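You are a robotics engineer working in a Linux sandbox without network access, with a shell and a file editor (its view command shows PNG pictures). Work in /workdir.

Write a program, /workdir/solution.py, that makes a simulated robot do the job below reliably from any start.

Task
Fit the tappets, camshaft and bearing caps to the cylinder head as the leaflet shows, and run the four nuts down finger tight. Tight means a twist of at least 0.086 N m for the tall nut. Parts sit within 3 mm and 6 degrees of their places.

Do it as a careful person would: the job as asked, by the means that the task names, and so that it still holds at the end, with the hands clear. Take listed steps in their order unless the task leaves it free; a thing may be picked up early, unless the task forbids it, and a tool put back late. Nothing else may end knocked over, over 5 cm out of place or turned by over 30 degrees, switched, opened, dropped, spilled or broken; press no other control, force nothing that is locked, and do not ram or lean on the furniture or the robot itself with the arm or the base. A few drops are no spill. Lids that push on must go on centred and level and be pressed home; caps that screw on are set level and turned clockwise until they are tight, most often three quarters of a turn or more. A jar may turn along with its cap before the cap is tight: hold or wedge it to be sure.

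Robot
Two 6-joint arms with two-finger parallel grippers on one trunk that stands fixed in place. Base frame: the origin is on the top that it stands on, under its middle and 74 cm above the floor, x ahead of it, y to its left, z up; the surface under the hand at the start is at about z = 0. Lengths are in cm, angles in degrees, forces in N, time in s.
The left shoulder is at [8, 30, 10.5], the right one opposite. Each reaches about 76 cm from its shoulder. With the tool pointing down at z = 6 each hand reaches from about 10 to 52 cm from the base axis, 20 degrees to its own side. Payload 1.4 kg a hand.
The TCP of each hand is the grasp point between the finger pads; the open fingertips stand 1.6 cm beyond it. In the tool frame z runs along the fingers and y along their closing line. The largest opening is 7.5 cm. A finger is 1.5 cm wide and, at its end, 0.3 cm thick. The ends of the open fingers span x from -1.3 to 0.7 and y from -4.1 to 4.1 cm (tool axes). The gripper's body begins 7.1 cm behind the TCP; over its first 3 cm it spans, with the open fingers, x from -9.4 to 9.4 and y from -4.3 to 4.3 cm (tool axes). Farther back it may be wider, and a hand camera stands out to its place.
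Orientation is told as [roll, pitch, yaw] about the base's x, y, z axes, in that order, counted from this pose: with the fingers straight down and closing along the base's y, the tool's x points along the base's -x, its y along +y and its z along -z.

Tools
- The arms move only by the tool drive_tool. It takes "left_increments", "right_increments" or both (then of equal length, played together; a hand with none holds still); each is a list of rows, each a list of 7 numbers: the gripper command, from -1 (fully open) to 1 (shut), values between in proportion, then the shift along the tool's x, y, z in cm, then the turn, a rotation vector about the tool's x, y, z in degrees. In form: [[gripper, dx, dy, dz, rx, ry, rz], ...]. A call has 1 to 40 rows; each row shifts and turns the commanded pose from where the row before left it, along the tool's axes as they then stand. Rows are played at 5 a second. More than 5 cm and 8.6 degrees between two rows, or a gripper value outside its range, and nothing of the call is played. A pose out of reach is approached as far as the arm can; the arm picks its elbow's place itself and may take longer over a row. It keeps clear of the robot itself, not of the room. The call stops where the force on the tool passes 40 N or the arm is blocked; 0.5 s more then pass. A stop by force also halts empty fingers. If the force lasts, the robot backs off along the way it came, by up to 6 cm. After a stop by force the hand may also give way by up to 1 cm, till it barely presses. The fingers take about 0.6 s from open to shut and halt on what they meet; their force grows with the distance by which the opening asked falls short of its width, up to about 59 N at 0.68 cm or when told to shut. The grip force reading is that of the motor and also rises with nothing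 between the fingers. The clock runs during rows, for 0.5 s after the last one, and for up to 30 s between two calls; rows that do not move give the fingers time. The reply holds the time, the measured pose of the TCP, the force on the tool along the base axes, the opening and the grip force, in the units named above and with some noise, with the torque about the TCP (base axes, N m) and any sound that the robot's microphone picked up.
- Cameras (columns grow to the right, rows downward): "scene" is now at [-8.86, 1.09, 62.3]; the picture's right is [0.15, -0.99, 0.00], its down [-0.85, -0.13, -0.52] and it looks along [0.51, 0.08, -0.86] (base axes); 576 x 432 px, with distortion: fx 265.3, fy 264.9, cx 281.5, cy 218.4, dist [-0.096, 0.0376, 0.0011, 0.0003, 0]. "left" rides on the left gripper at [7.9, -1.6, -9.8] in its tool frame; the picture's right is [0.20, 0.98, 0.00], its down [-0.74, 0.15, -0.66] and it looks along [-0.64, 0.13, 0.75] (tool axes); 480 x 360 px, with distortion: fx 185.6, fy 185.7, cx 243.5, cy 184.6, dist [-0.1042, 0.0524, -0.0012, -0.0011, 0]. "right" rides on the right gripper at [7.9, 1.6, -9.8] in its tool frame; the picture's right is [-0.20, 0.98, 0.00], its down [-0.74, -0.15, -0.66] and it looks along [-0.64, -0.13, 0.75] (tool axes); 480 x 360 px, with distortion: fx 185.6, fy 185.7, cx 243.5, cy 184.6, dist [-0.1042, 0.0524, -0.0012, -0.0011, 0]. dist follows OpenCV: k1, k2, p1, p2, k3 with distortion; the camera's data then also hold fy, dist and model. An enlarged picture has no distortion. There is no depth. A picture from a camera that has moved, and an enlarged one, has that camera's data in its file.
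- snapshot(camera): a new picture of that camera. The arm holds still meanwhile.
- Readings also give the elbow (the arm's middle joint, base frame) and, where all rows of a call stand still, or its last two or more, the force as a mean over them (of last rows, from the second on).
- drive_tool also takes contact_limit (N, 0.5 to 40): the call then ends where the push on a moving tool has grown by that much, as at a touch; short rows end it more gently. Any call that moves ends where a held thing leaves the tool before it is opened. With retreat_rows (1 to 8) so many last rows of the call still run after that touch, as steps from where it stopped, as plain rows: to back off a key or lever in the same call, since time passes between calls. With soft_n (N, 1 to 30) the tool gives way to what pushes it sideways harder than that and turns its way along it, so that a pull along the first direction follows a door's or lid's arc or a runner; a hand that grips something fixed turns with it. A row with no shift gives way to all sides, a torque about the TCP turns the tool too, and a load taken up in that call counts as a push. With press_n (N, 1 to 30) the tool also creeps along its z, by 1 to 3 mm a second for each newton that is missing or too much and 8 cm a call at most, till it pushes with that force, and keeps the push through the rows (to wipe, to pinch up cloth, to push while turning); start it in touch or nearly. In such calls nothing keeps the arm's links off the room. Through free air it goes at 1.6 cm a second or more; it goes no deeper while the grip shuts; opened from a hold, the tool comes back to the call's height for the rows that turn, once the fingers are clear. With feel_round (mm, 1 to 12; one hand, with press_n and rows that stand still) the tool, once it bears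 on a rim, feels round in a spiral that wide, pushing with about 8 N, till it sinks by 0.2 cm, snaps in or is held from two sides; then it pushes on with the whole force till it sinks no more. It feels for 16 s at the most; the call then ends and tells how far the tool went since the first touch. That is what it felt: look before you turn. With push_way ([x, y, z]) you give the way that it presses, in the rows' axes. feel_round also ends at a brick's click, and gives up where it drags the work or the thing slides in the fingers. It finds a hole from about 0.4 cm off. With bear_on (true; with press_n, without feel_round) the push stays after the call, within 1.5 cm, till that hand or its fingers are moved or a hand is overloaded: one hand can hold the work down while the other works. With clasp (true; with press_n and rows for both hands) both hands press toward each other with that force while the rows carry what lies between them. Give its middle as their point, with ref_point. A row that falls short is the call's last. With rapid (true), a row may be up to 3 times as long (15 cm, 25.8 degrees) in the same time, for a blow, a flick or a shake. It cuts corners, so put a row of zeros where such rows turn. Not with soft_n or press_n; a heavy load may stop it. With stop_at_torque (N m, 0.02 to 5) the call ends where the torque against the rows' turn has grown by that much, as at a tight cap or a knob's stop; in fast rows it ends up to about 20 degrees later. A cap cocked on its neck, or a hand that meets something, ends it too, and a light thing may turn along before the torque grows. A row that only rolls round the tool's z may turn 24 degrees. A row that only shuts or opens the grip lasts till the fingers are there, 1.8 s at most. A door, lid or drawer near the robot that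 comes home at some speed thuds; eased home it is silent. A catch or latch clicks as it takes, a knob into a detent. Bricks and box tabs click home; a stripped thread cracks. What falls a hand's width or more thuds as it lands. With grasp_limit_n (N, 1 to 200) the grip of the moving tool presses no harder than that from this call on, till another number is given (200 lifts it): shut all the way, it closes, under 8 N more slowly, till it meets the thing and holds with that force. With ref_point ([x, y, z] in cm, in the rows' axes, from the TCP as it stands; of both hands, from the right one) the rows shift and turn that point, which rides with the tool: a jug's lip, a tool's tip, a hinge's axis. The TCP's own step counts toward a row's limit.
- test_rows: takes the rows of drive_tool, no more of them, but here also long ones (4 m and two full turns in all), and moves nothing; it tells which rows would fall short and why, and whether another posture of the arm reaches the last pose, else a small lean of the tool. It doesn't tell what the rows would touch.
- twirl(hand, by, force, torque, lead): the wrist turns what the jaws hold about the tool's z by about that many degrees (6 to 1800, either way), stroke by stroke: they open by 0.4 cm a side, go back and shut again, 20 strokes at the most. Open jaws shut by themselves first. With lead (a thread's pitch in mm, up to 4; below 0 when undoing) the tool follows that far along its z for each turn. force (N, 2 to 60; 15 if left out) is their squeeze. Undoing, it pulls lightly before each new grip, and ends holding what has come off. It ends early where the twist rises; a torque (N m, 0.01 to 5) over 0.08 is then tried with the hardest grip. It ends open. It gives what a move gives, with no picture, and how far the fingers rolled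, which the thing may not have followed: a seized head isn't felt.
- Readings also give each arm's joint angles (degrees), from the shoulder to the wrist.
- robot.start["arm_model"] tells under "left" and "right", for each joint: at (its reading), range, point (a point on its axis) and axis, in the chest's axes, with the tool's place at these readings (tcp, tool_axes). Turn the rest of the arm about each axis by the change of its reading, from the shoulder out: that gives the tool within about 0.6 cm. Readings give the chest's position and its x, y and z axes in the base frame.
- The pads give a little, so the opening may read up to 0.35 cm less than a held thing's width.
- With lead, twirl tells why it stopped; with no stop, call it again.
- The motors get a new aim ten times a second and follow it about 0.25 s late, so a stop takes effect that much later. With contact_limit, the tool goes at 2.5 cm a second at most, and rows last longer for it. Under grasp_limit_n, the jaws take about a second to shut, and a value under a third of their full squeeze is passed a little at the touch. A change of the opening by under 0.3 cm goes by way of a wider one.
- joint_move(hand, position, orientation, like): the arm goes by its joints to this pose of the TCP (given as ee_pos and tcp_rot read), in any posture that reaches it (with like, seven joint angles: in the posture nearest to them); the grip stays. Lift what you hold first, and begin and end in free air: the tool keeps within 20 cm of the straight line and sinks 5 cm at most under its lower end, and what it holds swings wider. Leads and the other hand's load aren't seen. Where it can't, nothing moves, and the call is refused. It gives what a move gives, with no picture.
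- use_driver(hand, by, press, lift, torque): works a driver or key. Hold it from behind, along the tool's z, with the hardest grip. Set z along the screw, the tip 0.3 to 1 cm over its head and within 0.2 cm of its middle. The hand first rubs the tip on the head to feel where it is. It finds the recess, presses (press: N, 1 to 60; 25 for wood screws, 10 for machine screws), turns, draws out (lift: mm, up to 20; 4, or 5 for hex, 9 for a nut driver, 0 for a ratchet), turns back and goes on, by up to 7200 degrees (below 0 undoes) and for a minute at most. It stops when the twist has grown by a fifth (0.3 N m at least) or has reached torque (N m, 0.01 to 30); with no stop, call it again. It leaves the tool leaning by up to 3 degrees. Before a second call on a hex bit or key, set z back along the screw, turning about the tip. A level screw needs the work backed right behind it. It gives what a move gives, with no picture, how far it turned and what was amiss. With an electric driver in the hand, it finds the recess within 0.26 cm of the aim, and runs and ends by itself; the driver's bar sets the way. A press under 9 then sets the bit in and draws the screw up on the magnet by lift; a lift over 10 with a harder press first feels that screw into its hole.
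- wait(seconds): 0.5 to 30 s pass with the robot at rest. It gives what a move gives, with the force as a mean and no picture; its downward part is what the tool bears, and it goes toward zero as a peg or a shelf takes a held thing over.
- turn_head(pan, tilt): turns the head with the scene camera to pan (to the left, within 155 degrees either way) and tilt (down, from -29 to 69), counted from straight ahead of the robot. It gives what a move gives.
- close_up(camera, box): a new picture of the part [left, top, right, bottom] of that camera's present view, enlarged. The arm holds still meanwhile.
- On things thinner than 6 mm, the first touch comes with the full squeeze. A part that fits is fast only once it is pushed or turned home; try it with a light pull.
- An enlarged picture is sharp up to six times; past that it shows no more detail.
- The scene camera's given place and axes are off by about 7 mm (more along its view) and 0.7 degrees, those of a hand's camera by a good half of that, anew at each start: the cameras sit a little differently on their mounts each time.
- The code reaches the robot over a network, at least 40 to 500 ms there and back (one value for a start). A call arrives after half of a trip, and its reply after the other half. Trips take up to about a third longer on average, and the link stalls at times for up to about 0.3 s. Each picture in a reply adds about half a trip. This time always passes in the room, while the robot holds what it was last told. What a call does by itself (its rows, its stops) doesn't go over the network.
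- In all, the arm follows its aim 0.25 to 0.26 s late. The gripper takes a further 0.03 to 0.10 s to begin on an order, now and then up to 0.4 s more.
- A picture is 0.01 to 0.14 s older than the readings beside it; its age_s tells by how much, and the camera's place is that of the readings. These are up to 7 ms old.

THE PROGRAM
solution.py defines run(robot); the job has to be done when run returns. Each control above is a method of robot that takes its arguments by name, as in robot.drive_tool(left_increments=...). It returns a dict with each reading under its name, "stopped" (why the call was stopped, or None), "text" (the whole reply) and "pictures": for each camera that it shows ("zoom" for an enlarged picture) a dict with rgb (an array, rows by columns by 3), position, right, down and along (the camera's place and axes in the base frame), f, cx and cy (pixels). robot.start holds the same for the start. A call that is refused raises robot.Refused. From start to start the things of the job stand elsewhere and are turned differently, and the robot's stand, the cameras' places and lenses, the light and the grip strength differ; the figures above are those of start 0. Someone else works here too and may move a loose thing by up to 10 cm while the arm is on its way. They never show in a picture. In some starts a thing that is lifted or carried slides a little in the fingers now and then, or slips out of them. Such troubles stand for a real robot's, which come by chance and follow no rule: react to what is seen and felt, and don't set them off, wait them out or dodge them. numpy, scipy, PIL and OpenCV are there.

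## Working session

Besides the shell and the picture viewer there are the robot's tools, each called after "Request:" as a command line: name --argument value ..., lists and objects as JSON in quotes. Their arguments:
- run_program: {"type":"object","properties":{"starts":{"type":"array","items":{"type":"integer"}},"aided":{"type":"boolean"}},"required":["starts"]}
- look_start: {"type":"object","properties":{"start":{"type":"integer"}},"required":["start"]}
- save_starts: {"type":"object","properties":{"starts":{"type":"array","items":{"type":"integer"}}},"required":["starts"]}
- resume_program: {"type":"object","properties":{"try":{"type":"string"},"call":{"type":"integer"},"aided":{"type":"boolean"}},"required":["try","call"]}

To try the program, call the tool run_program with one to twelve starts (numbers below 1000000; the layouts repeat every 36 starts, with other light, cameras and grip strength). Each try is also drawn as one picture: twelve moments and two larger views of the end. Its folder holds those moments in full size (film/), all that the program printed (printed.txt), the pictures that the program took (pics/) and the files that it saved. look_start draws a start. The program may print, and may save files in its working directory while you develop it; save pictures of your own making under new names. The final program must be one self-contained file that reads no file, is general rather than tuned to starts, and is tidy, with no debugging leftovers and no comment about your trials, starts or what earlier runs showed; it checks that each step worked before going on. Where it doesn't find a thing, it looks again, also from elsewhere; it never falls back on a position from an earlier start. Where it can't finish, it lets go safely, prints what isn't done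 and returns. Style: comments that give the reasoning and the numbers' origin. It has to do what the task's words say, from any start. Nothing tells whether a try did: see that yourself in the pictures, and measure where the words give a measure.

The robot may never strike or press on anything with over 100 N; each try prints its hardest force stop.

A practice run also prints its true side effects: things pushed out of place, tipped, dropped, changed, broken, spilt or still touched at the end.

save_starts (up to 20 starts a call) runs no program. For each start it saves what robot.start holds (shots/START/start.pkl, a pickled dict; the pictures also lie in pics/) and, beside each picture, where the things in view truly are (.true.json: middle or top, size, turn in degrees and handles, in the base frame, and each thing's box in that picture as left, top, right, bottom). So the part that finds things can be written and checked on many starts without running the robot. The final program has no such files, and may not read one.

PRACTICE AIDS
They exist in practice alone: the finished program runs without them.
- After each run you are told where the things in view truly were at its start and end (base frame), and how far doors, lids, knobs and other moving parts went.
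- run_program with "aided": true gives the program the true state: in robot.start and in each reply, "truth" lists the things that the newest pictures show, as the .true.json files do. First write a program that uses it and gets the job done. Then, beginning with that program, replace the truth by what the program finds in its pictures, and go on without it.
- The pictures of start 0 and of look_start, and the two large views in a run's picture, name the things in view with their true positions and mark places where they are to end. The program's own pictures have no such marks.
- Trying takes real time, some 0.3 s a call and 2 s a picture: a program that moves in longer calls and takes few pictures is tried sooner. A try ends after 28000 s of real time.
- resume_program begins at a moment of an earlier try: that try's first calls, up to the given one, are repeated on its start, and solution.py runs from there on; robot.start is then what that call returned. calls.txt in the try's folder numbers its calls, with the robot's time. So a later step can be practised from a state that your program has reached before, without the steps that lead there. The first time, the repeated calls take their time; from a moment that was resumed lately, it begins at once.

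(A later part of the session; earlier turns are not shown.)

```bash
cd /workdir && cat src/j_job.py src/k_nuts.py
```

```text
# ---------------------------------------------------------------- handling the parts

class Place:
    """Where a part belongs, in the head's axes. It begins to go in at `entry` above that, and is let go at `drop`."""

    def __init__(self, name, model, point, entry, drop=0.0):
        self.name, self.model, self.seat, self.entry, self.drop = name, model, pose(point), entry, drop


NUT_SEAT = 11.8  # the top of a seated cap
NUT_SET = STUD_TOP - 0.4  # a nut slides this far onto its stud before the thread takes
PITCH = 0.125
# Where to try next when a part does not go in: the bores and holes catch from about 1.5 mm off.
PROBES = np.r_[[(0, 0, 0)] * 2, ring_points((0, 0, 0), 0.15, 6)]


class Handler(Planner):
    """Picks parts up, fits them and sets them down, checking each by sight."""

    def lose(self, part, why=""):
        """Give up on where a part is, so that it is looked for. A nut on its thread can't have gone anywhere."""
        if part.threaded:
            return Trouble(why)
        if part.handled:
            self.lost.add(part.model)
        if part.arm:
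            part.arm.load, part.arm.weight = None, 0.0
        else:
            self.doubted.append(part)
        self.parts.remove(part)
        return Trouble(why)

    def either_way_up(self, view, model, fit, screens, prior):
        """A fit, and the best one of the part turned over. To be fair, each gets a start from the other's pose."""
        def refit(start, flip, prior):
            return self.fit_part(view, model, [view.pose @ start.T @ flip], 0.5, screens, prior)

        others = [(refit(fit, flip, adjoint(flip).T @ prior @ adjoint(flip)), flip) for flip in model.flips]
        other, flip = max(others, key=lambda entry: entry[0].lead(fit))
        return best_of([fit, refit(other, inv(flip), prior)]), other

    def sight(self, arm, part, prior, *rounds):
        """Correct a part's pose by a close-up from a hand's camera, and tell whether it showed there.

        Each round is a reach in cm and the turns of the part to try; a later one is for when the match is poor.
        """
        view = self.eyes[arm.side].zoom(corners_of(part.solids()), rounds[-1][0] + 0.2, 0.6)
        screens = self.screens(view, part)
        on_green = self.upright(part) and not (part.arm or part.askew or self.on_head(part.pose))
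        model = part.model if on_green else plain(part.model)
        fit = other = Fit(inv(view.pose) @ part.pose)
        for reach, turns in rounds:
            if fit.score < 0.75:
                guesses = [part.pose @ T for T in turns]
                fit = best_of([fit, self.fit_part(view, model, guesses, reach, screens, prior, any_roll=reach > 1)])
        self.shown(view, model, fit, screens, "held" if part.arm else "", part.pose)  # dev
        unsure = bool(model.flips) and part.sure < 0.25
        if unsure:
            fit, other = self.either_way_up(view, model, fit, screens, prior)
            self.shown(view, model, other, screens, "flipped %.2f" % (part.sure + fit.lead(other)))  # dev
        # A bright tappet mirrors what is round it, so it may match less well than the other parts do.
        if best_of([fit, other]).merit < (0.45 if part.model is self.large else 0.5):
            return False
        part.sure += unsure * fit.lead(other)
        flipped = part.sure < -0.03  # one picture's verdict scatters by about that much
        T = view.pose @ (other if flipped else fit).T
        if part.arm:
            self.carry(arm, part, inv(arm.tool()) @ T)
        else:
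            part.rests = T
        if flipped:
            part.sure = -part.sure
            raise Trouble(f"the {model.name} lies another way up")
        return True

    def locate(self, arm, part, reach):
        """Find a resting part anew, for someone may have moved it."""
        yaws = (0, -20, 20) if reach > 0.7 and part.model is self.nut and self.upright(part) else (0,)
        tilt = 3 if part.askew or self.on_head(part.pose) else 0.7
        prior = prior_at(part.pose, (1, 1, 0.3), (tilt, tilt, 6), part.model.middle)
        if not self.sight(arm, part, prior, (reach, [flat_pose(0, 0, 0, yaw) for yaw in yaws])):
            raise self.lose(part, f"a {part.model.name} is not where it should be")

    def check_hold(self, arm, part):
        """See how the part sits in the fingers. It can only slide and pivot between them."""
        if arm.opening < 1.0:
            raise self.lose(part, f"the {part.model.name} slipped out of the fingers")
        pads = inv(part.held) @ pose(0.7 * Z)
        pivots = [pads @ pose(R=about(Y, angle)) @ inv(pads) for angle in (0, -10, 10, -20, 20, -35, 35)]
        prior = prior_at(part.held, (0.4, 0.1, 0.4), (1.5, 5, 1.5), pads[:3, 3])
        if not self.sight(arm, part, prior, (0.5, pivots[:1]), (0.9, pivots)):
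            raise Trouble(f"the {part.model.name} does not show in the fingers")

    def carry(self, arm, part, held):
        part.arm, part.held, part.place, part.askew, part.handled = arm, held, None, False, True
        arm.load = balls_of(part.model, 0.8)
        arm.load[:, :3] = apply(held, arm.load[:, :3])
        arm.weight, arm.weight_at = Camshaft.weight * (part.model is self.camshaft), apply(held, Camshaft.weight_at)

    def pick(self, part, move):
        arm, grasp, model = move.arm, move.grasp, part.model
        arm.grip(move.opening, 2, grasp_limit_n=200)
        arm.snags.append(arm.posture(part.pose @ grasp))
        arm.travel(arm.posture(drawn_back(part.pose @ grasp, RISE)), self.obstacles(arm))
        miss = np.zeros(3)
        for height, reach in ((1.5, 2.0), (0.0, 0.6)):
            self.locate(arm, part, reach)
            q = arm.posture(part.pose @ grasp)
            if arm.chain.room(q) < 0.5 or arm.gaps(q, self.obstacles(arm, part), tips=0.8) < -0.45:
                raise Trouble(f"no room for the hand at the {model.name}")
            target = drawn_back(part.pose @ grasp, height)
            # What the first step missed by sideways, beyond friction's usual 1.5 mm, the second would miss by again.
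            stopped = arm.straight(pose(-miss * [1, 1, 0] * (1 - 0.15 / max(np.hypot(*miss[:2]), 0.15))) @ target)
            miss = (arm.tool() - target)[:3, 3]
            self.say(arm, "stage", target)  # dev
            if stopped or np.linalg.norm(miss) > (1.2 if height else 0.9):
                raise Trouble(f"the hand does not get to the {model.name}")
        if miss[2] > 0.35 and arm.lower(target) > 0.45:
            raise Trouble(f"something holds the hand up over the {model.name}")
        arm.grip(0, 5)
        self.say(arm, "shut", part.pose @ grasp)  # dev
        if not 0.5 < move.opening - arm.opening < WIDE + 0.5 or arm.opening < 1.0:
            raise Trouble(f"the fingers did not get the {model.name}")
        arm.snags.pop()
        # The closing fingers have squared the part up and centred it; a nut may have been caught by its corners.
        held = inv(arm.tool()) @ part.pose @ move.turn
        middle = apply(held, move.hold[:3, 3])
        held = pose(middle * [1, 0, 1], turn(np.cross(held[:3, :3] @ move.hold[:3, 1], Y))) @ pose(-middle) @ held
        self.carry(arm, part, held @ flat_pose(0, 0, 0, 30 * (model is self.nut and arm.opening > 1.78)))
        arm.straight(up(arm.tool(), RISE - 0.5))
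        self.say(arm, "lifted")  # dev
        self.check_hold(arm, part)

    def let_go(self, arm, part):
        """Open and draw back: straight up on the head, and out from under the part on the mat."""
        part.rests, part.arm, arm.load = part.pose, None, None
        arm.unload()
        arm.grip(arm.opening + NARROW, 3)
        back = nudge(arm.tool(), [0, 0, -2.2, 0, 0, 0])
        free = np.isfinite(reach_costs(arm, back)) and arm.gaps(arm.posture(back), self.obstacles(arm, part)) > 0.5
        if free and not self.on_head(part.pose):
            arm.straight(back, 0.5)
            arm.straight(up(arm.tool(), 1.5))
        else:
            arm.straight(drawn_back(arm.tool(), RISE - 1))

    def hold_costs(self, arm, part, ends):
        """What it costs to bring the part, as it is really held, to each of the poses."""
        tools = np.asarray(ends) @ inv(part.held)
        costs = reach_costs(arm, tools)
        near = np.isfinite(costs)
        costs[near] += room_costs(arm, tools[near], arm.opening + NARROW, self.obstacles(arm), 0.3)
        return costs

    def set_down(self, arm, part, wish=None, outcome=None):
        """Put the held part on the mat at the wished pose, from which it falls to the outcome; else on a near spot."""
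        if wish is None or self.hold_costs(arm, part, [wish])[0] == np.inf:
            lies = part.model.waits if part.model is self.camshaft else [lie for lie, _ in part.model.lies]
            ends, kinds = self.slots(part, 200, lies)
            ends = ends[:, None] @ part.model.grips.turns
            costs = self.hold_costs(arm, part, ends) + np.linalg.norm(ends[..., :3, 3] - part.pose[:3, 3], axis=-1) / 20
            costs += MOVE * kinds[:, None] * (part.model is not self.camshaft)
            if costs.min() == np.inf:
                raise Trouble(f"no spot to put the {part.model.name} down")
            wish, outcome = ends[np.unravel_index(costs.argmin(), costs.shape)], None
        arm.travel(arm.posture(up(wish @ inv(part.held), RISE - 1)), self.obstacles(arm))
        self.check_hold(arm, part)
        arm.straight(up(wish @ inv(part.held), 0.9))
        arm.lower(up(wish @ inv(part.held), -0.1))
        self.say(arm, "set down", wish @ inv(part.held))  # dev
        self.let_go(arm, part)
        part.rests = wish if outcome is None else outcome
        self.locate(arm, part, 2.0)

    def lay_down(self, arm, part):
        """The last resort: let the held part down onto whatever is under it."""
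        tools = np.array([up(arm.tool(), -fall) for fall in np.arange(0, 40, 0.2)])
        q = arm.posture(tools)
        q = q[np.logical_and.accumulate(arm.chain.room(q) > 0.5)]
        free = np.logical_and.accumulate(arm.gaps(q, self.obstacles(arm), load=arm.load) > 0)
        arm.straight(tools[max(free.sum() - 1, 0)])
        self.let_go(arm, part)
        self.lose(part)

    def head_near(self, arm, T):
        """The head as this hand's camera sees it round a pose: what is left of the arm's errors cancels in it."""
        head = self.sight_head(arm, apply(self.head, T[:3, 3]))
        return self.head if head is None else head  # where fitted parts hide it, the calibration has to do

    def insert(self, arm, part, place, seat):
        """Bring the held part to its seat (head's axes). It goes in freely or not at all, so it is never forced."""
        arm.travel(arm.posture(up(self.head @ seat @ inv(part.held), place.entry + 2)), self.obstacles(arm), 1.2)
        for probe in PROBES:
            self.check_hold(arm, part)
            if self.hold_costs(arm, part, [up(self.head @ seat, place.drop + 0.4)])[0] == np.inf:
                raise Trouble(f"the {part.model.name} has shifted too far in the fingers")
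            arm.straight(up(self.head_near(arm, seat) @ seat @ inv(part.held), place.entry + 0.7))
            tool = pose(probe) @ self.head_near(arm, seat) @ seat @ inv(part.held)
            arm.land(up(tool, place.entry + 0.4), tries=4)
            self.say(arm, "hover", up(tool, place.entry + 0.4))  # dev
            short = arm.lower(up(tool, place.entry - 0.7))
            self.say(arm, "peck", up(tool, place.entry))  # dev
            if short < 0.42:
                break
            arm.push(up(tool, -1.0), up(tool, 1.8))
        else:
            raise Trouble(f"the {part.model.name} does not go in")
        depth = -0.15
        if place.drop:  # the fingers must stay clear of the bore's rim, so a tappet slides the last bit by itself
            heights = np.arange(0, place.entry, 0.05)
            gaps = arm.gaps(arm.posture(np.array([up(tool, height) for height in heights])), self.obstacles(arm))
            depth = heights[np.argmax(gaps > 0.15)]
        arm.lower(up(tool, depth))
        self.say(arm, "seat", up(tool, depth))  # dev
        self.let_go(arm, part)
        part.rests = self.head @ seat

    def seen_on_head(self, arm, part, place):
        """A part's pose in the head's axes, both seen from one posture; and the head as that arm has it."""
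        head = self.head_near(arm, place.seat)
        part.rests = head @ inv(self.head) @ part.rests
        self.locate(arm, part, 0.8)
        seen = inv(head) @ part.rests
        # One camera tells distance only to about 3 mm, so within that the part is taken to be over its place.
        ray = unit(seen[:3, 3] - apply(inv(head), self.eyes[arm.side].where()[:3, 3]))
        along = (place.seat - seen)[:2, 3] @ ray[:2] / (ray[:2] @ ray[:2] + 0.1)
        seen = pose(np.clip(along, -0.3, 0.3) * ray) @ seen
        part.rests = self.head @ seen
        return seen, head

    def check_seat(self, arm, part, place):
        """The part counts as fitted if it is seen well within the task's 3 mm and 6 degrees."""
        seen, _ = self.seen_on_head(arm, part, place)
        turns = part.model.grips.turns
        off = min((gap(place.seat @ turn, seen) for turn in turns), key=lambda d: np.linalg.norm(d[3:]))
        off[5] *= len(turns) <= 2  # tappets and nuts may be turned any way
        self.note("   seat off", off[:3], np.degrees(off[3:]), truth=part)  # dev
        if np.linalg.norm(off[:3]) > 0.25 or np.linalg.norm(off[3:]) > np.radians(4.5):
            raise Trouble(f"the {part.model.name} does not sit in its place")
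        part.place = place

    def bring(self, part, move, place=None, outcome=None):
        """Make a move. It ends in the place if there is one, otherwise on the mat."""
        self.note("move", part.model.name, move.arm.side, move.cost, part.pose[:3, 3], place.name if place else move.end[:3, 3], "lean", angle_between(move.hold[:3, 2], -Z), move.arm.posture(part.pose @ move.grasp).round(), move.arm.posture(move.end @ move.hold).round())  # dev
        self.pick(part, move)
        if place is None:
            self.set_down(move.arm, part, move.end, outcome)
            return
        seats = place.seat @ part.model.grips.turns
        costs = self.hold_costs(move.arm, part, up(self.head @ seats, place.drop + 0.4))
        if costs.min() == np.inf:
            raise Trouble(f"the {part.model.name} can't be fitted as it sits in the fingers")
        self.insert(move.arm, part, place, seats[costs.argmin()])
        self.check_seat(move.arm, part, place)


# ---------------------------------------------------------------- running the nuts down

# The squeeze is the torque limit: a hexagon cams the fingers apart at no less than the squeeze times its side,
# 15 N x 0.98 cm = 0.147 N m, and with the pads' friction at about 0.22 N m. The task asks for 0.086 N m.
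NUT_GRIP = 15.0
NUT_OPEN = 2.6  # clears the corners, 1.96 cm apart, as the fingers swing back


class Fitter(Handler):
    """Runs the nuts down. The wrist can't point straight down this high, so the leaning hand swings round the stud."""

    def choose_stroke(self, nut, spans):
        """The arm, the tool's pose on the nut at a stroke's start, and which of the spans (degrees) it has room for."""
        best = (np.inf,)
        holds = up(self.nut.grips.holds, 0.1)
        tools = yaws(15)[None] @ holds[:, None]
        low = up(nut.pose, NUT_SEAT - nut.pose[2, 3])
        for arm in self.arms.values():
            costs = np.maximum(reach_costs(arm, nut.pose @ tools), reach_costs(arm, low @ tools))
            near = np.isfinite(costs)
            if near.any():
                solids = self.obstacles(arm, nut, parked(self.other(arm)))
                costs[near] += room_costs(arm, low @ tools[near], NUT_OPEN, solids)
            costs += self.nut.grips.efforts[:, None] + self.rng.uniform(0, 0.5 * self.setbacks, costs.shape)
            costs += 0.5 * (np.abs(arm.q - parked(arm)).max() < 3)  # the hand that is out anyway goes first
            for span in spans:
                worst = np.max([np.roll(costs, k, 1) for k in range(span // 15 + 1)], axis=0)[:, ::4] + 240 / span
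                hold, start = np.unravel_index(worst.argmin(), worst.shape)
                if worst.min() < best[0]:
                    best = (worst.min(), arm, tools[hold, 4 * start], span)
        if best[0] == np.inf:
            raise Trouble("no hand has room to turn a nut")
        self.note("stroke", best[0], best[1].side, best[3], best[1].posture(nut.pose @ best[2]))  # dev
        return best[1:]

    def follow_nut(self, arm, nut):
        """Look at a nut on its stud, and give its pose as this arm has it."""
        seen, head = self.seen_on_head(arm, nut, nut.place)
        self.note("   nut", seen[:3, 3] - nut.place.seat[:3, 3], yaw_of(seen[:3, 0]), angle_between(seen[:3, 2], Z), truth=nut)  # dev
        if np.linalg.norm((seen - nut.place.seat)[:2, 3]) > 0.3 or angle_between(seen[:3, 2], Z) > 8:
            nut.place = nut.place if nut.threaded else None
            raise Trouble("a nut does not sit on its stud")
        seen = flat_pose(*nut.place.seat[:2, 3], seen[2, 3], yaw_of(seen[:3, 0]))
        nut.rests = self.head @ seen
        return head @ seen

    def reach_nut(self, arm, nut, grasp):
        """Bring the open fingers round the nut, and give its pose as this arm has it."""
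        self.park(self.other(arm))
        arm.grip(Nut.across + WIDE, 2)
        arm.travel(arm.posture(up(nut.pose @ grasp, 2.5)), self.obstacles(arm), 1.2)
        T = self.follow_nut(arm, nut)
        arm.straight(up(T @ grasp, 1.2))
        arm.land(T @ grasp, 0.1, 3)
        if np.linalg.norm((arm.tool() - T @ grasp)[:3, 3]) > 0.5:
            raise Trouble("the hand met something at a nut")
        return T

    def swing(self, arm, T, grasp, start, end, pitch=0.0, **options):
        """Swing the hand round the nut at T, between two angles that count clockwise."""
        angles = np.linspace(start, end, 2 + abs(end - start) // 8)[1:]
        tools = np.array([T @ flat_pose(0, 0, -pitch * angle / 360, -angle) @ grasp for angle in angles])
        return arm.glide(arm.posture(tools), **options)

    def leave_nut(self, arm, nut):
        arm.grip(NUT_OPEN, 2)
        arm.straight(up(arm.tool(), 2.5))
        self.follow_nut(arm, nut)

    def run_down(self, nut):
        """Turn the nut stroke by stroke until the twist rises, with a look at it after every second turn."""
        arm, grasp, span = self.choose_stroke(nut, (120, 60))
        T = self.reach_nut(arm, nut, grasp)
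        while not nut.snug:
            before = nut.pose[2, 3]
            for _ in range(720 // span):
                arm.grip(0, 4, grasp_limit_n=NUT_GRIP)
                self.say(arm, "grip", T @ grasp)  # dev
                stopped = self.swing(arm, T, grasp, 0, span, PITCH, stop_at_torque=0.15)
                nut.snug = stopped or arm.opening > Nut.across + 0.06  # or it has begun to cam the fingers apart
                if nut.snug:
                    self.say(arm, "snug")  # dev
                    break
                arm.grip(NUT_OPEN, 2)
                T, nut.rests = (up(at, -PITCH * span / 360) for at in (T, nut.rests))
                self.swing(arm, T, grasp, span, 0)
            else:
                T = self.follow_nut(arm, nut)
                nut.threaded |= nut.pose[2, 3] < NUT_SET - PITCH
                if nut.pose[2, 3] > before - PITCH / 2:
                    nut.place = nut.place if nut.threaded else None  # where the thread has not taken, it is set on anew
                    raise Trouble("a nut does not run down")
        self.leave_nut(arm, nut)

    def tighten(self, nut):
        """A last short stroke. A tight nut forces the fingers apart, stays behind them and is seen to be down."""
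        arm, grasp, _ = self.choose_stroke(nut, (30,))
        T = self.reach_nut(arm, nut, grasp)
        arm.grip(0, 5, grasp_limit_n=NUT_GRIP)
        before, opening = nut.pose, arm.opening
        self.swing(arm, T, grasp, 0, 22)
        forced = arm.opening - opening
        self.say(arm, "proved %.2f" % forced)  # dev
        self.leave_nut(arm, nut)
        turned = wrap(yaw_of(before[:3, 0]) - yaw_of(nut.pose[:3, 0]), 60)
        self.note("   turned", turned)  # dev
        if forced < 0.05 or turned > 16:
            nut.snug = turned < 20 and nut.pose[2, 3] < NUT_SEAT + 0.2
            raise Trouble("a nut still turns")
        if nut.pose[2, 3] > NUT_SEAT + 0.2:
            raise Trouble("a nut is stiff before it is down")
        nut.tight = True
```

```bash
cd /workdir && cat src/m_run.py; cat stt.py replay.py t56.py build.sh ev.py; ls states shots | head -100
```

```text
# ---------------------------------------------------------------- the job

class Job(Seeker):
    """The leaflet's steps in their order, each tried anew after a setback."""

    def __init__(self, robot):
        super().__init__(robot)
        # A tappet's foot enters at the rim, the camshaft's journals at the saddles' edges, a cap at the studs' tips.
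        self.places = [Place(f"the {model.name} at {y} cm", model, (0, y, DECK), RIM - DECK, 0.45)
                       for model, ys in ((self.large, (-2.4, 2.4)), (self.small, (-9.6, 9.6))) for y in ys]
        self.places.append(Place("the camshaft", self.camshaft, (0, 0, 10.0), 1.5))
        self.places += [Place(f"the cap at {y} cm", self.cap, (0, y, TOWER_TOP), STUD_TOP - TOWER_TOP)
                        for y in (-TOWER_Y, TOWER_Y)]
        self.places += [Place(f"the nut at {x}, {y} cm", self.nut, (x, y, NUT_SET), STUD_TOP - NUT_SET)
                        for x in (-STUD_X, STUD_X) for y in (-TOWER_Y, TOWER_Y)]
        self.calibrated = []

    def open_places(self):
        return [place for place in self.places if not any(part.place is place for part in self.parts)]

    def loose_nuts(self):
        return [part for part in self.parts if part.model is self.nut and part.place and not part.tight]

    def get_ready(self):
        for arm in self.arms.values():
            self.park(arm)
        if self.calibration is None:
            self.find_head()
        if self.leaflet is None:
            self.find_room()
        for arm in self.arms.values():
            if arm not in self.calibrated:
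                self.calibrate(arm)
                self.calibrated.append(arm)
                self.park(arm)

    def fit_next(self):
        """One move toward the leaflet's first open step: the cheapest pairing of its parts and places."""
        for arm in self.arms.values():
            self.park(arm)
        self.calibration.solve()
        self.remember_head()
        model = self.open_places()[0].model
        places = [place for place in self.open_places() if place.model is model]
        parts = [part for part in self.parts if part.model is model and not part.place]
        if not parts:
            self.lost.add(model)
            raise Trouble(f"a {model.name} is not to be found")
        for part in parts:
            if not self.upright(part):
                move, outcome = self.plan_righting(part)
                if move is None:
                    raise self.lose(part, f"no hand can stand the {model.name} up")
                self.bring(part, move, None, outcome)
                return
        goals = [up(self.head @ place.seat, place.drop) for place in places]
        moves = [[self.plan(part, model.grips, [goal]) for goal in goals] for part in parts]
        costs = np.array([[move.cost if move else 3 * MOVE + 3 for move in row] for row in moves])
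        i, j = min(zip(*linear_sum_assignment(costs)), key=lambda pair: costs[pair])
        move = moves[i][j] if costs[i, j] < 2 * MOVE + 2 else self.plan_with_stops(parts[i], goals[j])
        if move is None:
            raise self.lose(parts[i], f"no hand can bring the {model.name}")
        self.bring(parts[i], move, None if move.goal is None else places[j])

    def recover(self):
        """Get the hands empty and clear of everything."""
        for arm in self.arms.values():
            part = next((part for part in self.parts if part.arm is arm), None)
            if part:
                arm.grip(0, 3)
            if part and arm.opening < 1.0:
                self.lose(part)
                part = None
            if np.abs(arm.q - parked(arm)).max() < 3:
                continue
            if not part and arm.asked < 1:
                arm.grip(arm.opening + NARROW, 3)
            if arm.gaps(arm.q, self.obstacles(arm), load=arm.load) < 2:
                rises = [h for h in (RISE, 3, 2, 1) if arm.chain.room(arm.posture(up(arm.tool(), h))) > 0.5]
                arm.straight(up(arm.tool(), max(rises, default=0)))
            arm.settle(arm.tool(), 0.2, 2)
            try:
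                if part:
                    self.set_down(arm, part)
            except Trouble:
                if part.arm and part in self.parts and self.setbacks > 4:
                    self.lay_down(arm, part)
                raise

    def step(self):
        if len(self.calibrated) < 2:
            self.get_ready()
        if self.unknown or (self.missing() and self.setbacks):
            self.survey()
            for model in self.missing():
                if model in self.lost:
                    self.search_fallen(model, self.open_places())
            self.search_hidden()
            self.unknown = []
            self.surveyed()  # dev
        nut = next(iter(self.loose_nuts()), None)
        if nut and nut.snug:
            self.tighten(nut)
        elif nut:
            self.run_down(nut)
        elif self.open_places():
            self.fit_next()

    def work(self):
        """Go on until all is done, or until many tries in a row have brought nothing further."""
        upset, done, tries = False, 0, 0
        while (self.open_places() or self.loose_nuts()) and self.setbacks < 10 and tries < 30:
            try:
                if upset:
                    self.recover()
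                upset = False
                self.step()
            except Exception as trouble:  # also a refused call, or sums that a senseless picture has upset
                print(f"Setback: {trouble}.")
                self.troubled()  # dev
                upset, self.setbacks = True, self.setbacks + 1
            tries += 1
            progress = sum(bool(part.place) + part.tight for part in self.parts)
            if progress > done:
                done, tries, self.setbacks, self.doubted = progress, 0, 0, []
                for arm in self.arms.values():
                    arm.snags = []

    def finish(self):
        for _ in range(3):
            try:
                if self.setbacks:
                    self.recover()
                for arm in self.arms.values():
                    self.park(arm)
                break
            except Exception as trouble:
                print(f"The hands could not be drawn back: {trouble}.")
                self.setbacks += 1
        undone = [place.name + " is not fitted" for place in self.open_places()]
        undone += [nut.place.name + " is not tight" for nut in self.loose_nuts()]
        print("Not done: " + "; ".join(undone) + "." if undone else "All parts are fitted and the four nuts are tight.")


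def run(robot):
    job = Job(robot)
    job.work()
    job.finish()
"""job,robot=state('023_9_411') : a recorded state in the present source, its robot replaying the log from there"""
from rl import *
import io
for k in('shown','note','say','surveyed','troubled'): setattr(Cell,k,lambda s,*a,**k:None)
class Replay:
    def __init__(s,calls,n): s.calls,s.n=calls,n
    def __getattr__(s,name):
        def call(**kw):
            s.n+=1
            assert s.calls[s.n][0]==name,(s.n,name,s.calls[s.n][0])
            return unpack(s.calls[s.n][2])
        return call
def state(name):
    a,b,n=name.split('_'); robot=Replay(load(a+':'+b)[0],int(n))
    class U(pickle.Unpickler):
        def find_class(u,m,k): return G[k] if m=='sol' else super().find_class(m,k)
        def persistent_load(u,k): return robot if k=='robot' else G[k]
    job=U(open('/workdir/states/%s.pkl'%name,'rb')).load()
    for m in job.wanted: m.__init__(*((m.name,m.radius) if 'tappet' in m.name else ()))
    return job,robot
"""replay.py SOURCE RUN N [N..] : the job's state at the first setback at or after call N -> states/RUN_N.pkl"""
import sys,os,types,pickle,cv2,numpy as np
from rl import load,unpack
src,run,marks=sys.argv[1],sys.argv[2],[int(x) for x in sys.argv[3:]]
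calls,_=load(run)
work='/tmp/replay_'+run.replace(':','_'); os.makedirs(work,exist_ok=True); os.chdir(work)
M=types.ModuleType('sol'); sys.modules['sol']=M; exec(compile(open(src).read(),src,'exec'),M.__dict__)
class Fake:
    class Refused(Exception): pass
    def __init__(s): s.n=0; s.start=unpack(calls[0][2])
    def __getattr__(s,name):
        def call(**kw):
            s.n+=1
            if calls[s.n][0]!=name: print('OUT OF STEP',s.n,name,calls[s.n][0]); os._exit(1)
            return unpack(calls[s.n][2])
        return call
M.Recorder.put=lambda s,x:None
old=M.Cell.troubled
def troubled(s):
    old(s)
    if s.robot.count>=marks[0]:
        marks.pop(0)
        class P(pickle.Pickler):
            def persistent_id(p,o):
                if isinstance(o,M.Recorder): return 'robot'
                for k in('ANY','BRASS','NOT_GREEN'):
                    if o is getattr(M,k): return k
        if s.before is not None: s.before._soft={}
        name='/workdir/states/%s_%d.pkl'%(run.replace(':','_'),s.robot.count)
        with open(name,'wb') as f: P(f).dump(s)
        print('saved',name,os.path.getsize(name),flush=True)
        if not marks: os._exit(0)
M.Cell.troubled=troubled
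M.run(Fake())
from stt import *
cv2.setNumThreads(1)
job,robot=state('023_1_583')
job.allowed=lambda *a:True; job.unknown=[]
for a in job.arms.values(): a.q=parked(a).astype(float); a.snags=[]
job.setbacks=0
job.parts=[p for p in job.parts if p.model is not job.cap]
for rank in (1,2):
  for k in range(4):
    sl,_=job.slots(Part(job.cap,np.eye(4)),10,[job.cap.lies[rank][0]])
    part=Part(job.cap,sl[0]); job.parts.append(part); out=[]
    for i in range(5):
        if job.upright(part): break
        t=time.time(); move,o=job.plan_righting(part)
        if not move: out.append(None); break
        g=part.pose@move.grasp; e=move.end@move.hold
        out.append('%s c%.1f lean %.0f>%.0f %s %.1fs'%(move.arm.side[0],move.cost,angle_between(g[:3,2],-Z),angle_between(e[:3,2],-Z),o[2,:3].round(),time.time()-t)); part.rests=o
    print(rank,out); job.parts.remove(part)
#!/bin/bash
# build.sh dev [extra files] | final
cd /workdir
if [ "$1" = final ]; then cat src/*.py | grep -v '  # dev$' > solution.py; else shift; cat src/*.py devtail.py "$@" > solution.py; fi
python3 -m py_compile solution.py && wc -l solution.py
"""ev.py 019 : drops and setbacks of a batch"""
import sys,glob,os,re
for d in sorted(glob.glob('/workdir/runs/%s_start*'%sys.argv[1]),key=lambda d:int(d.split('start')[1])):
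    if len(sys.argv)>2 and d.split('start')[1] not in sys.argv[2:]: continue
    f=d+'/dev.txt' if os.path.exists(d+'/dev.txt') else d+'/printed.txt'
    print('==',os.path.basename(d)); last=None; k=0; n='0'
    for l in open(f):
        m=re.match(r'\s*(\d+) ',l)
        if m: n=m.group(1)
        if 'slipped out' in l and last and 'INJECT' in last: continue
        if re.search('INJECT|Setback|confirmed|Traceback|Error|All parts|Not done',l) or ('!!' in l and 'torque grew' not in l):
            l=l.strip()[:150]
            if l!=last:
                k+=1
                if k<(60 if len(sys.argv)>2 else 16): print('  ',n,l)
            last=l
shots:
0
1
10
11
12
13
14
15
16
17
18
19
2
3
4
5
6
7
8
9

states:
023_1_583.pkl
023_9_411.pkl
fallen.pkl
```

```bash
cd /workdir && python3 ev.py 028 83; ls runs | tail -30; ls src_028; cat devtail.py | head -120
```

```text
== 028_start83
   179 Setback: no hand can bring the small tappet.
   1250 Setback: the hand does not get to the nut.
   1262 1262 !! ["right hand out of reach, approached as far as the arm can: row 2 (row 2: the arm would meet the robot's body; short by 0.6 cm and 1.0 degree
   1262 Setback: the hand does not get to the nut.
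   1263 1263 !! ['right hand out of reach, approached as far as the arm can: row 3 (row 3: the arm would meet the other arm; short by 1.1 cm and 0.0 degrees)'
   1264 1264 !! ['right hand out of reach, approached as far as the arm can: row 3 (row 3: the arm would meet the other arm; short by 1.3 cm and 2.0 degrees)'
   1276 Setback: the hand does not get to the nut.
   1349 1349 !! ['the left forearm leant on something, up to 10 N']
   1351 1351 !! ['the left forearm leant on something, up to 11 N']
   1352 1352 !! ['the left forearm leant on something, up to 5 N']
   1484 All parts are fitted and the four nuts are tight.
024_start1
025_start1
025_start14
025_start38
025_start41
026_start14
026_start38
026_start41
027_start37
027_start39
027_start43
027_start44
027_start45
027_start50
028_start74
028_start75
028_start76
028_start77
028_start78
028_start80
028_start82
028_start83
028_start84
028_start85
028_start86
028_start87
029_start83
030_start83
031_start83
032_start83
a_geom.py
b_vision.py
c_models.py
d_chain.py
e_arm.py
f_eyes.py
g_cell.py
h_find.py
i_plan.py
j_job.py
k_nuts.py
l_seek.py
m_run.py


# ---- development tail (not part of the final program)
import pickle as _pickle, time as _time, os as _os, traceback as _tb
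cv2.setNumThreads(1)
np.set_printoptions(precision=2,suppress=True,linewidth=220,floatmode='fixed',sign=' ')
_log=open('dev.txt','w'); _print=print
def print(*a,**k):
    _print(*a,file=_log,flush=True)
    if a and str(a[0]).startswith(('Not done','All parts','real ','The hands')): _print(str(a[0])[:200])
def _pack(r):
    r=dict(r)
    if r.get('pictures'):
        r['pictures']={k:dict(p,rgb=cv2.imencode('.png',np.asarray(p['rgb']),[cv2.IMWRITE_PNG_COMPRESSION,1])[1]) for k,p in r['pictures'].items()}
    return r
class Recorder:
    def __init__(s,robot):
        s._robot=robot; s.start=robot.start; s.Refused=robot.Refused; s.count=0; s.things={}; s.last=robot.start; s.truth=robot.start.get('truth') or []; s.alltruth=list(s.truth)
        s.file=open('log.pkl','wb'); s.put(('start',{},_pack(robot.start)))
    def put(s,x): _pickle.dump(x,s.file); s.file.flush()
    def __getattr__(s,name):
        f=getattr(s._robot,name)
        def call(**kw):
            r=f(**kw); s.count+=1; s.put((name,kw,_pack(r)))
            if r.get('pictures') and 'truth' in r: s.truth=r['truth']; s.alltruth+=r['truth']
            if 'time_s' in r: s.last=r
            if name=='drive_tool' and s.extra(): print('  ',s.count,'!!',s.extra())
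            return r
        return call
    def extra(s): return [l for l in s.last['text'].split('\n') if l and not l.startswith(('time_s','left_','right_','chest','head pan')) and 'allow a turn' not in l and 'stops so far' not in l]
def _note(s,*a,truth=None):
    t=''
    if truth is not None:
        m=apply(truth.pose,truth.model.middle)
        t=[(t['name'][:7],t['centre'],t['yaw'],t['tilt']) for t in s.robot.truth if truth.model.name.split()[-1] in t['name'] and np.linalg.norm(np.array(t['centre'])-m)<2.2]
    print(s.robot.count,'t%.0f'%s.robot.last['time_s'],*['%.2f'%x if isinstance(x,float) else x for x in a],t,flush=True)
def _shown(s,view,model,fit,screens,note='',guess=None):
    name=getattr(model,'name',type(model).__name__)
    s.robot.put(('fit',s.robot.count,dict(name=name,note=note,T=fit.T,pose=view.pose,score=fit.score,count=fit.count,screens=[(x.corners,x.planes) for x in screens],plain=getattr(model,'outline',None) is ANY)))
    if name=='Head': guess=s.head
    g=''
    if guess is not None:
        d=gap(guess,view.pose@fit.T); g='%s %s'%(d[:3],np.degrees(d[3:]))
    print('    ',s.robot.count,view.eye.name,'sees',name,note,'%.2f'%fit.score,fit.count,g)
def _say(s,arm,what,T=None,twist=False):
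    e='' if T is None else 'err %s %s'%((arm.tool()-T)[:3,3],np.degrees(gap(T,arm.tool())[3:]))
    if twist: e+=' twist %.3f M %s'%(np.linalg.solve(arm.chain.jacobian(arm.q).T,STIFFNESS*(arm.aim-arm.q))[5]/100,s.robot.last[arm.side+'_moment'])
    print('  ',s.robot.count,what,e,'F',np.round(s.robot.last[arm.side+'_contact_force']),'op',arm.opening,s.robot.last[arm.side+'_finger_force'])
def _surveyed(s):
    s.note('survey: missing',[m.name for m in s.missing()],'head',s.head[:2,3],yaw_of(s.head[:3,0]),'cpu',_time.process_time())
    for p in s.parts:
        if p.place: continue
        m=apply(p.pose,p.model.middle); T=[t for t in s.robot.alltruth if p.model.name.split()[-1] in t['name'] and (p.model.name.split()[0] in t['name'])]
        t=min(T,key=lambda t:np.linalg.norm(m-t['centre'])) if T else None
        print('     ',p.model.name,m,'yaw %.0f tilt %.0f'%(yaw_of(p.pose[:3,1]),angle_between(p.pose[:3,2],Z)),t and (m-t['centre'],t['yaw'],t['tilt']))
def _troubled(s):
    if not isinstance(__import__('sys').exc_info()[1],Trouble): print(_tb.format_exc()); _print('EXCEPTION',_tb.format_exc()[-600:])
    s.note('TROUBLE at',[f.name for f in _tb.extract_tb(__import__('sys').exc_info()[2])][1:],[(a.side,a.tool()[:3,3]) for a in s.arms.values()])
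Cell.note=_note; Cell.shown=_shown; Cell.say=_say; Cell.surveyed=_surveyed; Cell.troubled=_troubled
_run=run
def run(robot):
    t=_time.time()
    try: _run(Recorder(robot))
    finally: print('real %.0f cpu %.0f'%(_time.time()-t,_time.process_time()))
```

```bash
cd /workdir && cat rl.py; cat src/d_chain.py
```

```text
"""run logs: rl.py RUN n n n  -> fits at these calls drawn to v/a.png"""
from dev import *
import cv2
G=load_src(); globals().update(G)
def runpath(r): return r if os.path.isdir(r) else glob.glob('/workdir/runs/%s*_start%s'%tuple(r.split(':')))[0]
def unpack(r):
    r=dict(r)
    if r.get('pictures'): r['pictures']={k:dict(p,rgb=cv2.imdecode(p['rgb'],1)) for k,p in r['pictures'].items()}
    return r
def load(run):
    calls,fits=[],[]
    with open(runpath(run)+'/log.pkl','rb') as f:
        while True:
            try: x=pickle.load(f)
            except Exception: break
            if x[0]=='fit': fits.append(dict(x[2],n=x[1]))
            else: calls.append(x)
    return calls,fits
MODELS={'large tappet':Tappet('large tappet',1.45),'small tappet':Tappet('small tappet',1.2),'nut':Nut(),'cap':Cap(),'camshaft':Camshaft(),'Head':Head(),'Leaflet':Leaflet()}
def view_at(calls,n):
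    p=unpack(calls[n][2])['pictures']; return View(p.get('zoom') or list(p.values())[0])
def fit_view(calls,f):
    n=f['n']
    while not calls[n][2].get('pictures'): n-=1
    v=view_at(calls,n); v.pose=f['pose']; m=MODELS[f['name']]
    return v,(plain(m) if f['plain'] else m),[Solid(c,p) for c,p in f['screens']]
def show(items,cols=3,scale=1.2,raw=False):
    imgs,labels=[],[]
    for run,ns in items:
        calls,fits=load(run)
        for n in ns:
            F=[f for f in fits if f['n']==n]
            if F:
                f=max(F,key=lambda f:f['score']); v,m,s=fit_view(calls,f)
                im=draw(v,m,f['T'],s,scale,G) if not raw else cv2.resize(v.rgb,None,fx=scale,fy=scale); labels.append('%s %d %s %.2f'%(run,n,f['name'],f['score']))
            else: im=cv2.resize(view_at(calls,n).rgb,None,fx=scale,fy=scale); labels.append('%s %d'%(run,n))
            imgs.append(cv2.resize(im,(int(480*scale),int(360*scale)),interpolation=cv2.INTER_AREA))
    sheet('/workdir/v/a.png',imgs,cols,labels)
if __name__=='__main__':
    items=[]; raw=False; scale=1.1; cols=3
    for a in sys.argv[1:]:
        if a=='raw': raw=True
        elif a.startswith('x'): scale=float(a[1:])
        elif a.startswith('c'): cols=int(a[1:])
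        elif ':' in a: items.append((a,[]))
        else: items[-1][1].append(int(a))
    show(items,cols,scale,raw)


# ---------------------------------------------------------------- kinematics

REAL_JOINTS = [0, 1, 3, 4, 5, 6]  # the third of the seven readings has no axis


def spin(axis, degrees):
    """Rotation matrices about axis 0, 1 or 2 for an array of angles."""
    a = np.radians(degrees)
    R = np.zeros(np.shape(a) + (3, 3))
    i, j = (axis + 1) % 3, (axis + 2) % 3
    R[..., axis, axis] = 1
    R[..., i, i] = R[..., j, j] = np.cos(a)
    R[..., j, i] = np.sin(a)
    R[..., i, j] = -np.sin(a)
    return R


def poses(p, R):
    T = np.zeros(np.broadcast_shapes(p.shape[:-1], R.shape[:-2]) + (4, 4))
    T[..., :3, :3], T[..., :3, 3], T[..., 3, 3] = R, p, 1
    return T


class Chain:
    """One arm: a turntable, three hinges in one upright plane, a sideways hinge and a roll.

    The lengths come from the robot's own arm model. All methods take arrays of postures or poses.
    One arm's readings count some joints the other way round; here both count alike.
    """

    def __init__(self, start, side):
        model = start["arm_model"][side]
        at, points, axes, limits = (np.array(model[key], float)[REAL_JOINTS]
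                                    for key in ("at", "point", "axis", "range"))
        points += start["chest position"]
        tool_axes = np.array(model["tool_axes"], float)
        sense = np.sign([axes[0, 2], 1, 1, 1, axes[4] @ tool_axes[0], axes[5] @ tool_axes[2]])
        middle = np.array([0, 0, 0, 0, 90, 0])
        at = middle + sense * (at - middle)
        self.limits = np.sort(middle + sense * (limits.T - middle), axis=0).T
        self.base = np.r_[points[0, :2], 0]
        shoulder, elbow, wrist, side_hinge = (points[1:5] - self.base) @ spin(2, at[0])
        self.shoulder = shoulder * [1, 0, 1]
        self.upper, self.fore = np.linalg.norm(elbow - shoulder), np.linalg.norm(wrist - elbow)
        self.bend = at[1] + at[2] - yaw_of((wrist - elbow)[[2, 0]])
        self.neck = (side_hinge - wrist) @ spin(1, at[1:4].sum())[:, 2]
        self.reach = np.zeros(3)
        bare = self.tool(at)
        self.reach = (np.add(model["tcp"], start["chest position"]) - bare[:3, 3]) @ bare[:3, :3]

    def frame(self, q):
        """Shoulder, elbow, wrist hinge and wrist centre, and the tool's axes."""
        q = np.asarray(q, float)
        table = spin(2, q[..., 0])
        upper = q[..., 1]
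        neck = upper + q[..., 2] + q[..., 3]
        joints = [self.base + table @ self.shoulder]
        for length, tilt in ((self.upper, upper), (self.fore, upper + q[..., 2] - self.bend), (self.neck, neck)):
            joints.append(joints[-1] + length * (table @ spin(1, tilt))[..., 2])
        R = table @ spin(1, neck - 180) @ TOOL_DOWN @ spin(0, q[..., 4] - 90) @ spin(2, q[..., 5])
        return np.stack(joints, -2), R

    def tool(self, q):
        joints, R = self.frame(q)
        return poses(joints[..., 3, :] + R @ self.reach, R)

    def solve(self, T):
        """The elbow-up posture for tool poses; not a number where the arm is too short."""
        R = T[..., :3, :3]
        centre = T[..., :3, 3] - R @ self.reach - self.base
        table = np.degrees(np.arctan2(centre[..., 1], centre[..., 0]))
        R = spin(2, -table) @ R
        neck = np.degrees(np.arctan2(R[..., 0, 2], R[..., 2, 2])) % 360
        R = TOOL_DOWN @ spin(1, 180 - neck) @ R
        sideways = 90 + np.degrees(np.arctan2(-R[..., 1, 2], R[..., 2, 2]))
        roll = np.degrees(np.arctan2(-R[..., 0, 1], R[..., 0, 0]))
        out = np.hypot(centre[..., 0], centre[..., 1]) - self.shoulder[0] - self.neck * np.sin(np.radians(neck))
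        up = centre[..., 2] - self.shoulder[2] - self.neck * np.cos(np.radians(neck))
        with np.errstate(invalid="ignore"):
            knee = np.arccos((out ** 2 + up ** 2 - self.upper ** 2 - self.fore ** 2) / (2 * self.upper * self.fore))
        upper = np.degrees(np.arctan2(out, up)
                           - np.arctan2(self.fore * np.sin(knee), self.upper + self.fore * np.cos(knee)))
        elbow = np.degrees(knee) + self.bend
        return np.stack([table, upper, elbow, neck - upper - elbow, sideways, roll], -1)

    def room(self, q):
        """Degrees left to the nearest joint limit."""
        return np.nan_to_num(np.minimum(q - self.limits[:, 0], self.limits[:, 1] - q).min(-1), nan=-99)

    def jacobian(self, q):
        """Shift (cm) and turn (rad) of the tool in base axes for a radian of each joint, 6 x 6."""
        joints, R = self.frame(q)
        hinge = spin(2, q[0])[:, 1]
        axes = np.array([Z, hinge, hinge, hinge, (R @ spin(2, -q[5]))[:, 0], R[:, 2]])
        points = np.array([self.base, *joints, joints[3]])
        return np.r_[np.cross(axes, joints[3] + R @ self.reach - points).T, axes.T]


def read_pose(reply, side):
    R = Rotation.from_euler("xyz", reply[side + "_tcp_rot"], degrees=True).as_matrix() @ TOOL_DOWN
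    return pose(reply[side + "_ee_pos"], R)
```

```bash
cd /workdir && cat src_028/*.py devtail.py > /tmp/s028.py && (time python3 replay.py /tmp/s028.py 028:83 179 1250 1262 1276) 2>&1 | tail; sed -n '/^17[0-9] /,+3p' runs/028_start83/dev.txt | head -60
```

```text
saved /workdir/states/028_83_182.pkl 3157668
saved /workdir/states/028_83_1250.pkl 3178404
saved /workdir/states/028_83_1262.pkl 3178407
saved /workdir/states/028_83_1276.pkl 3178574

real	2m13.717s
user	2m12.104s
sys	0m2.999s
179 t191    seat off [-0.00 -0.00 -0.04] [ 0.37  0.03 -0.00] [('small b', [26.0, -9.3, 7.3], -126.0, 0)]
Setback: no hand can bring the small tappet.
182 t194 TROUBLE at ['step', 'fit_next'] [('left', array([ 26.06,  36.82,  16.13])), ('right', array([ 25.94, -37.03,  16.32]))] 
     185 scene sees camshaft  0.32 401 
```

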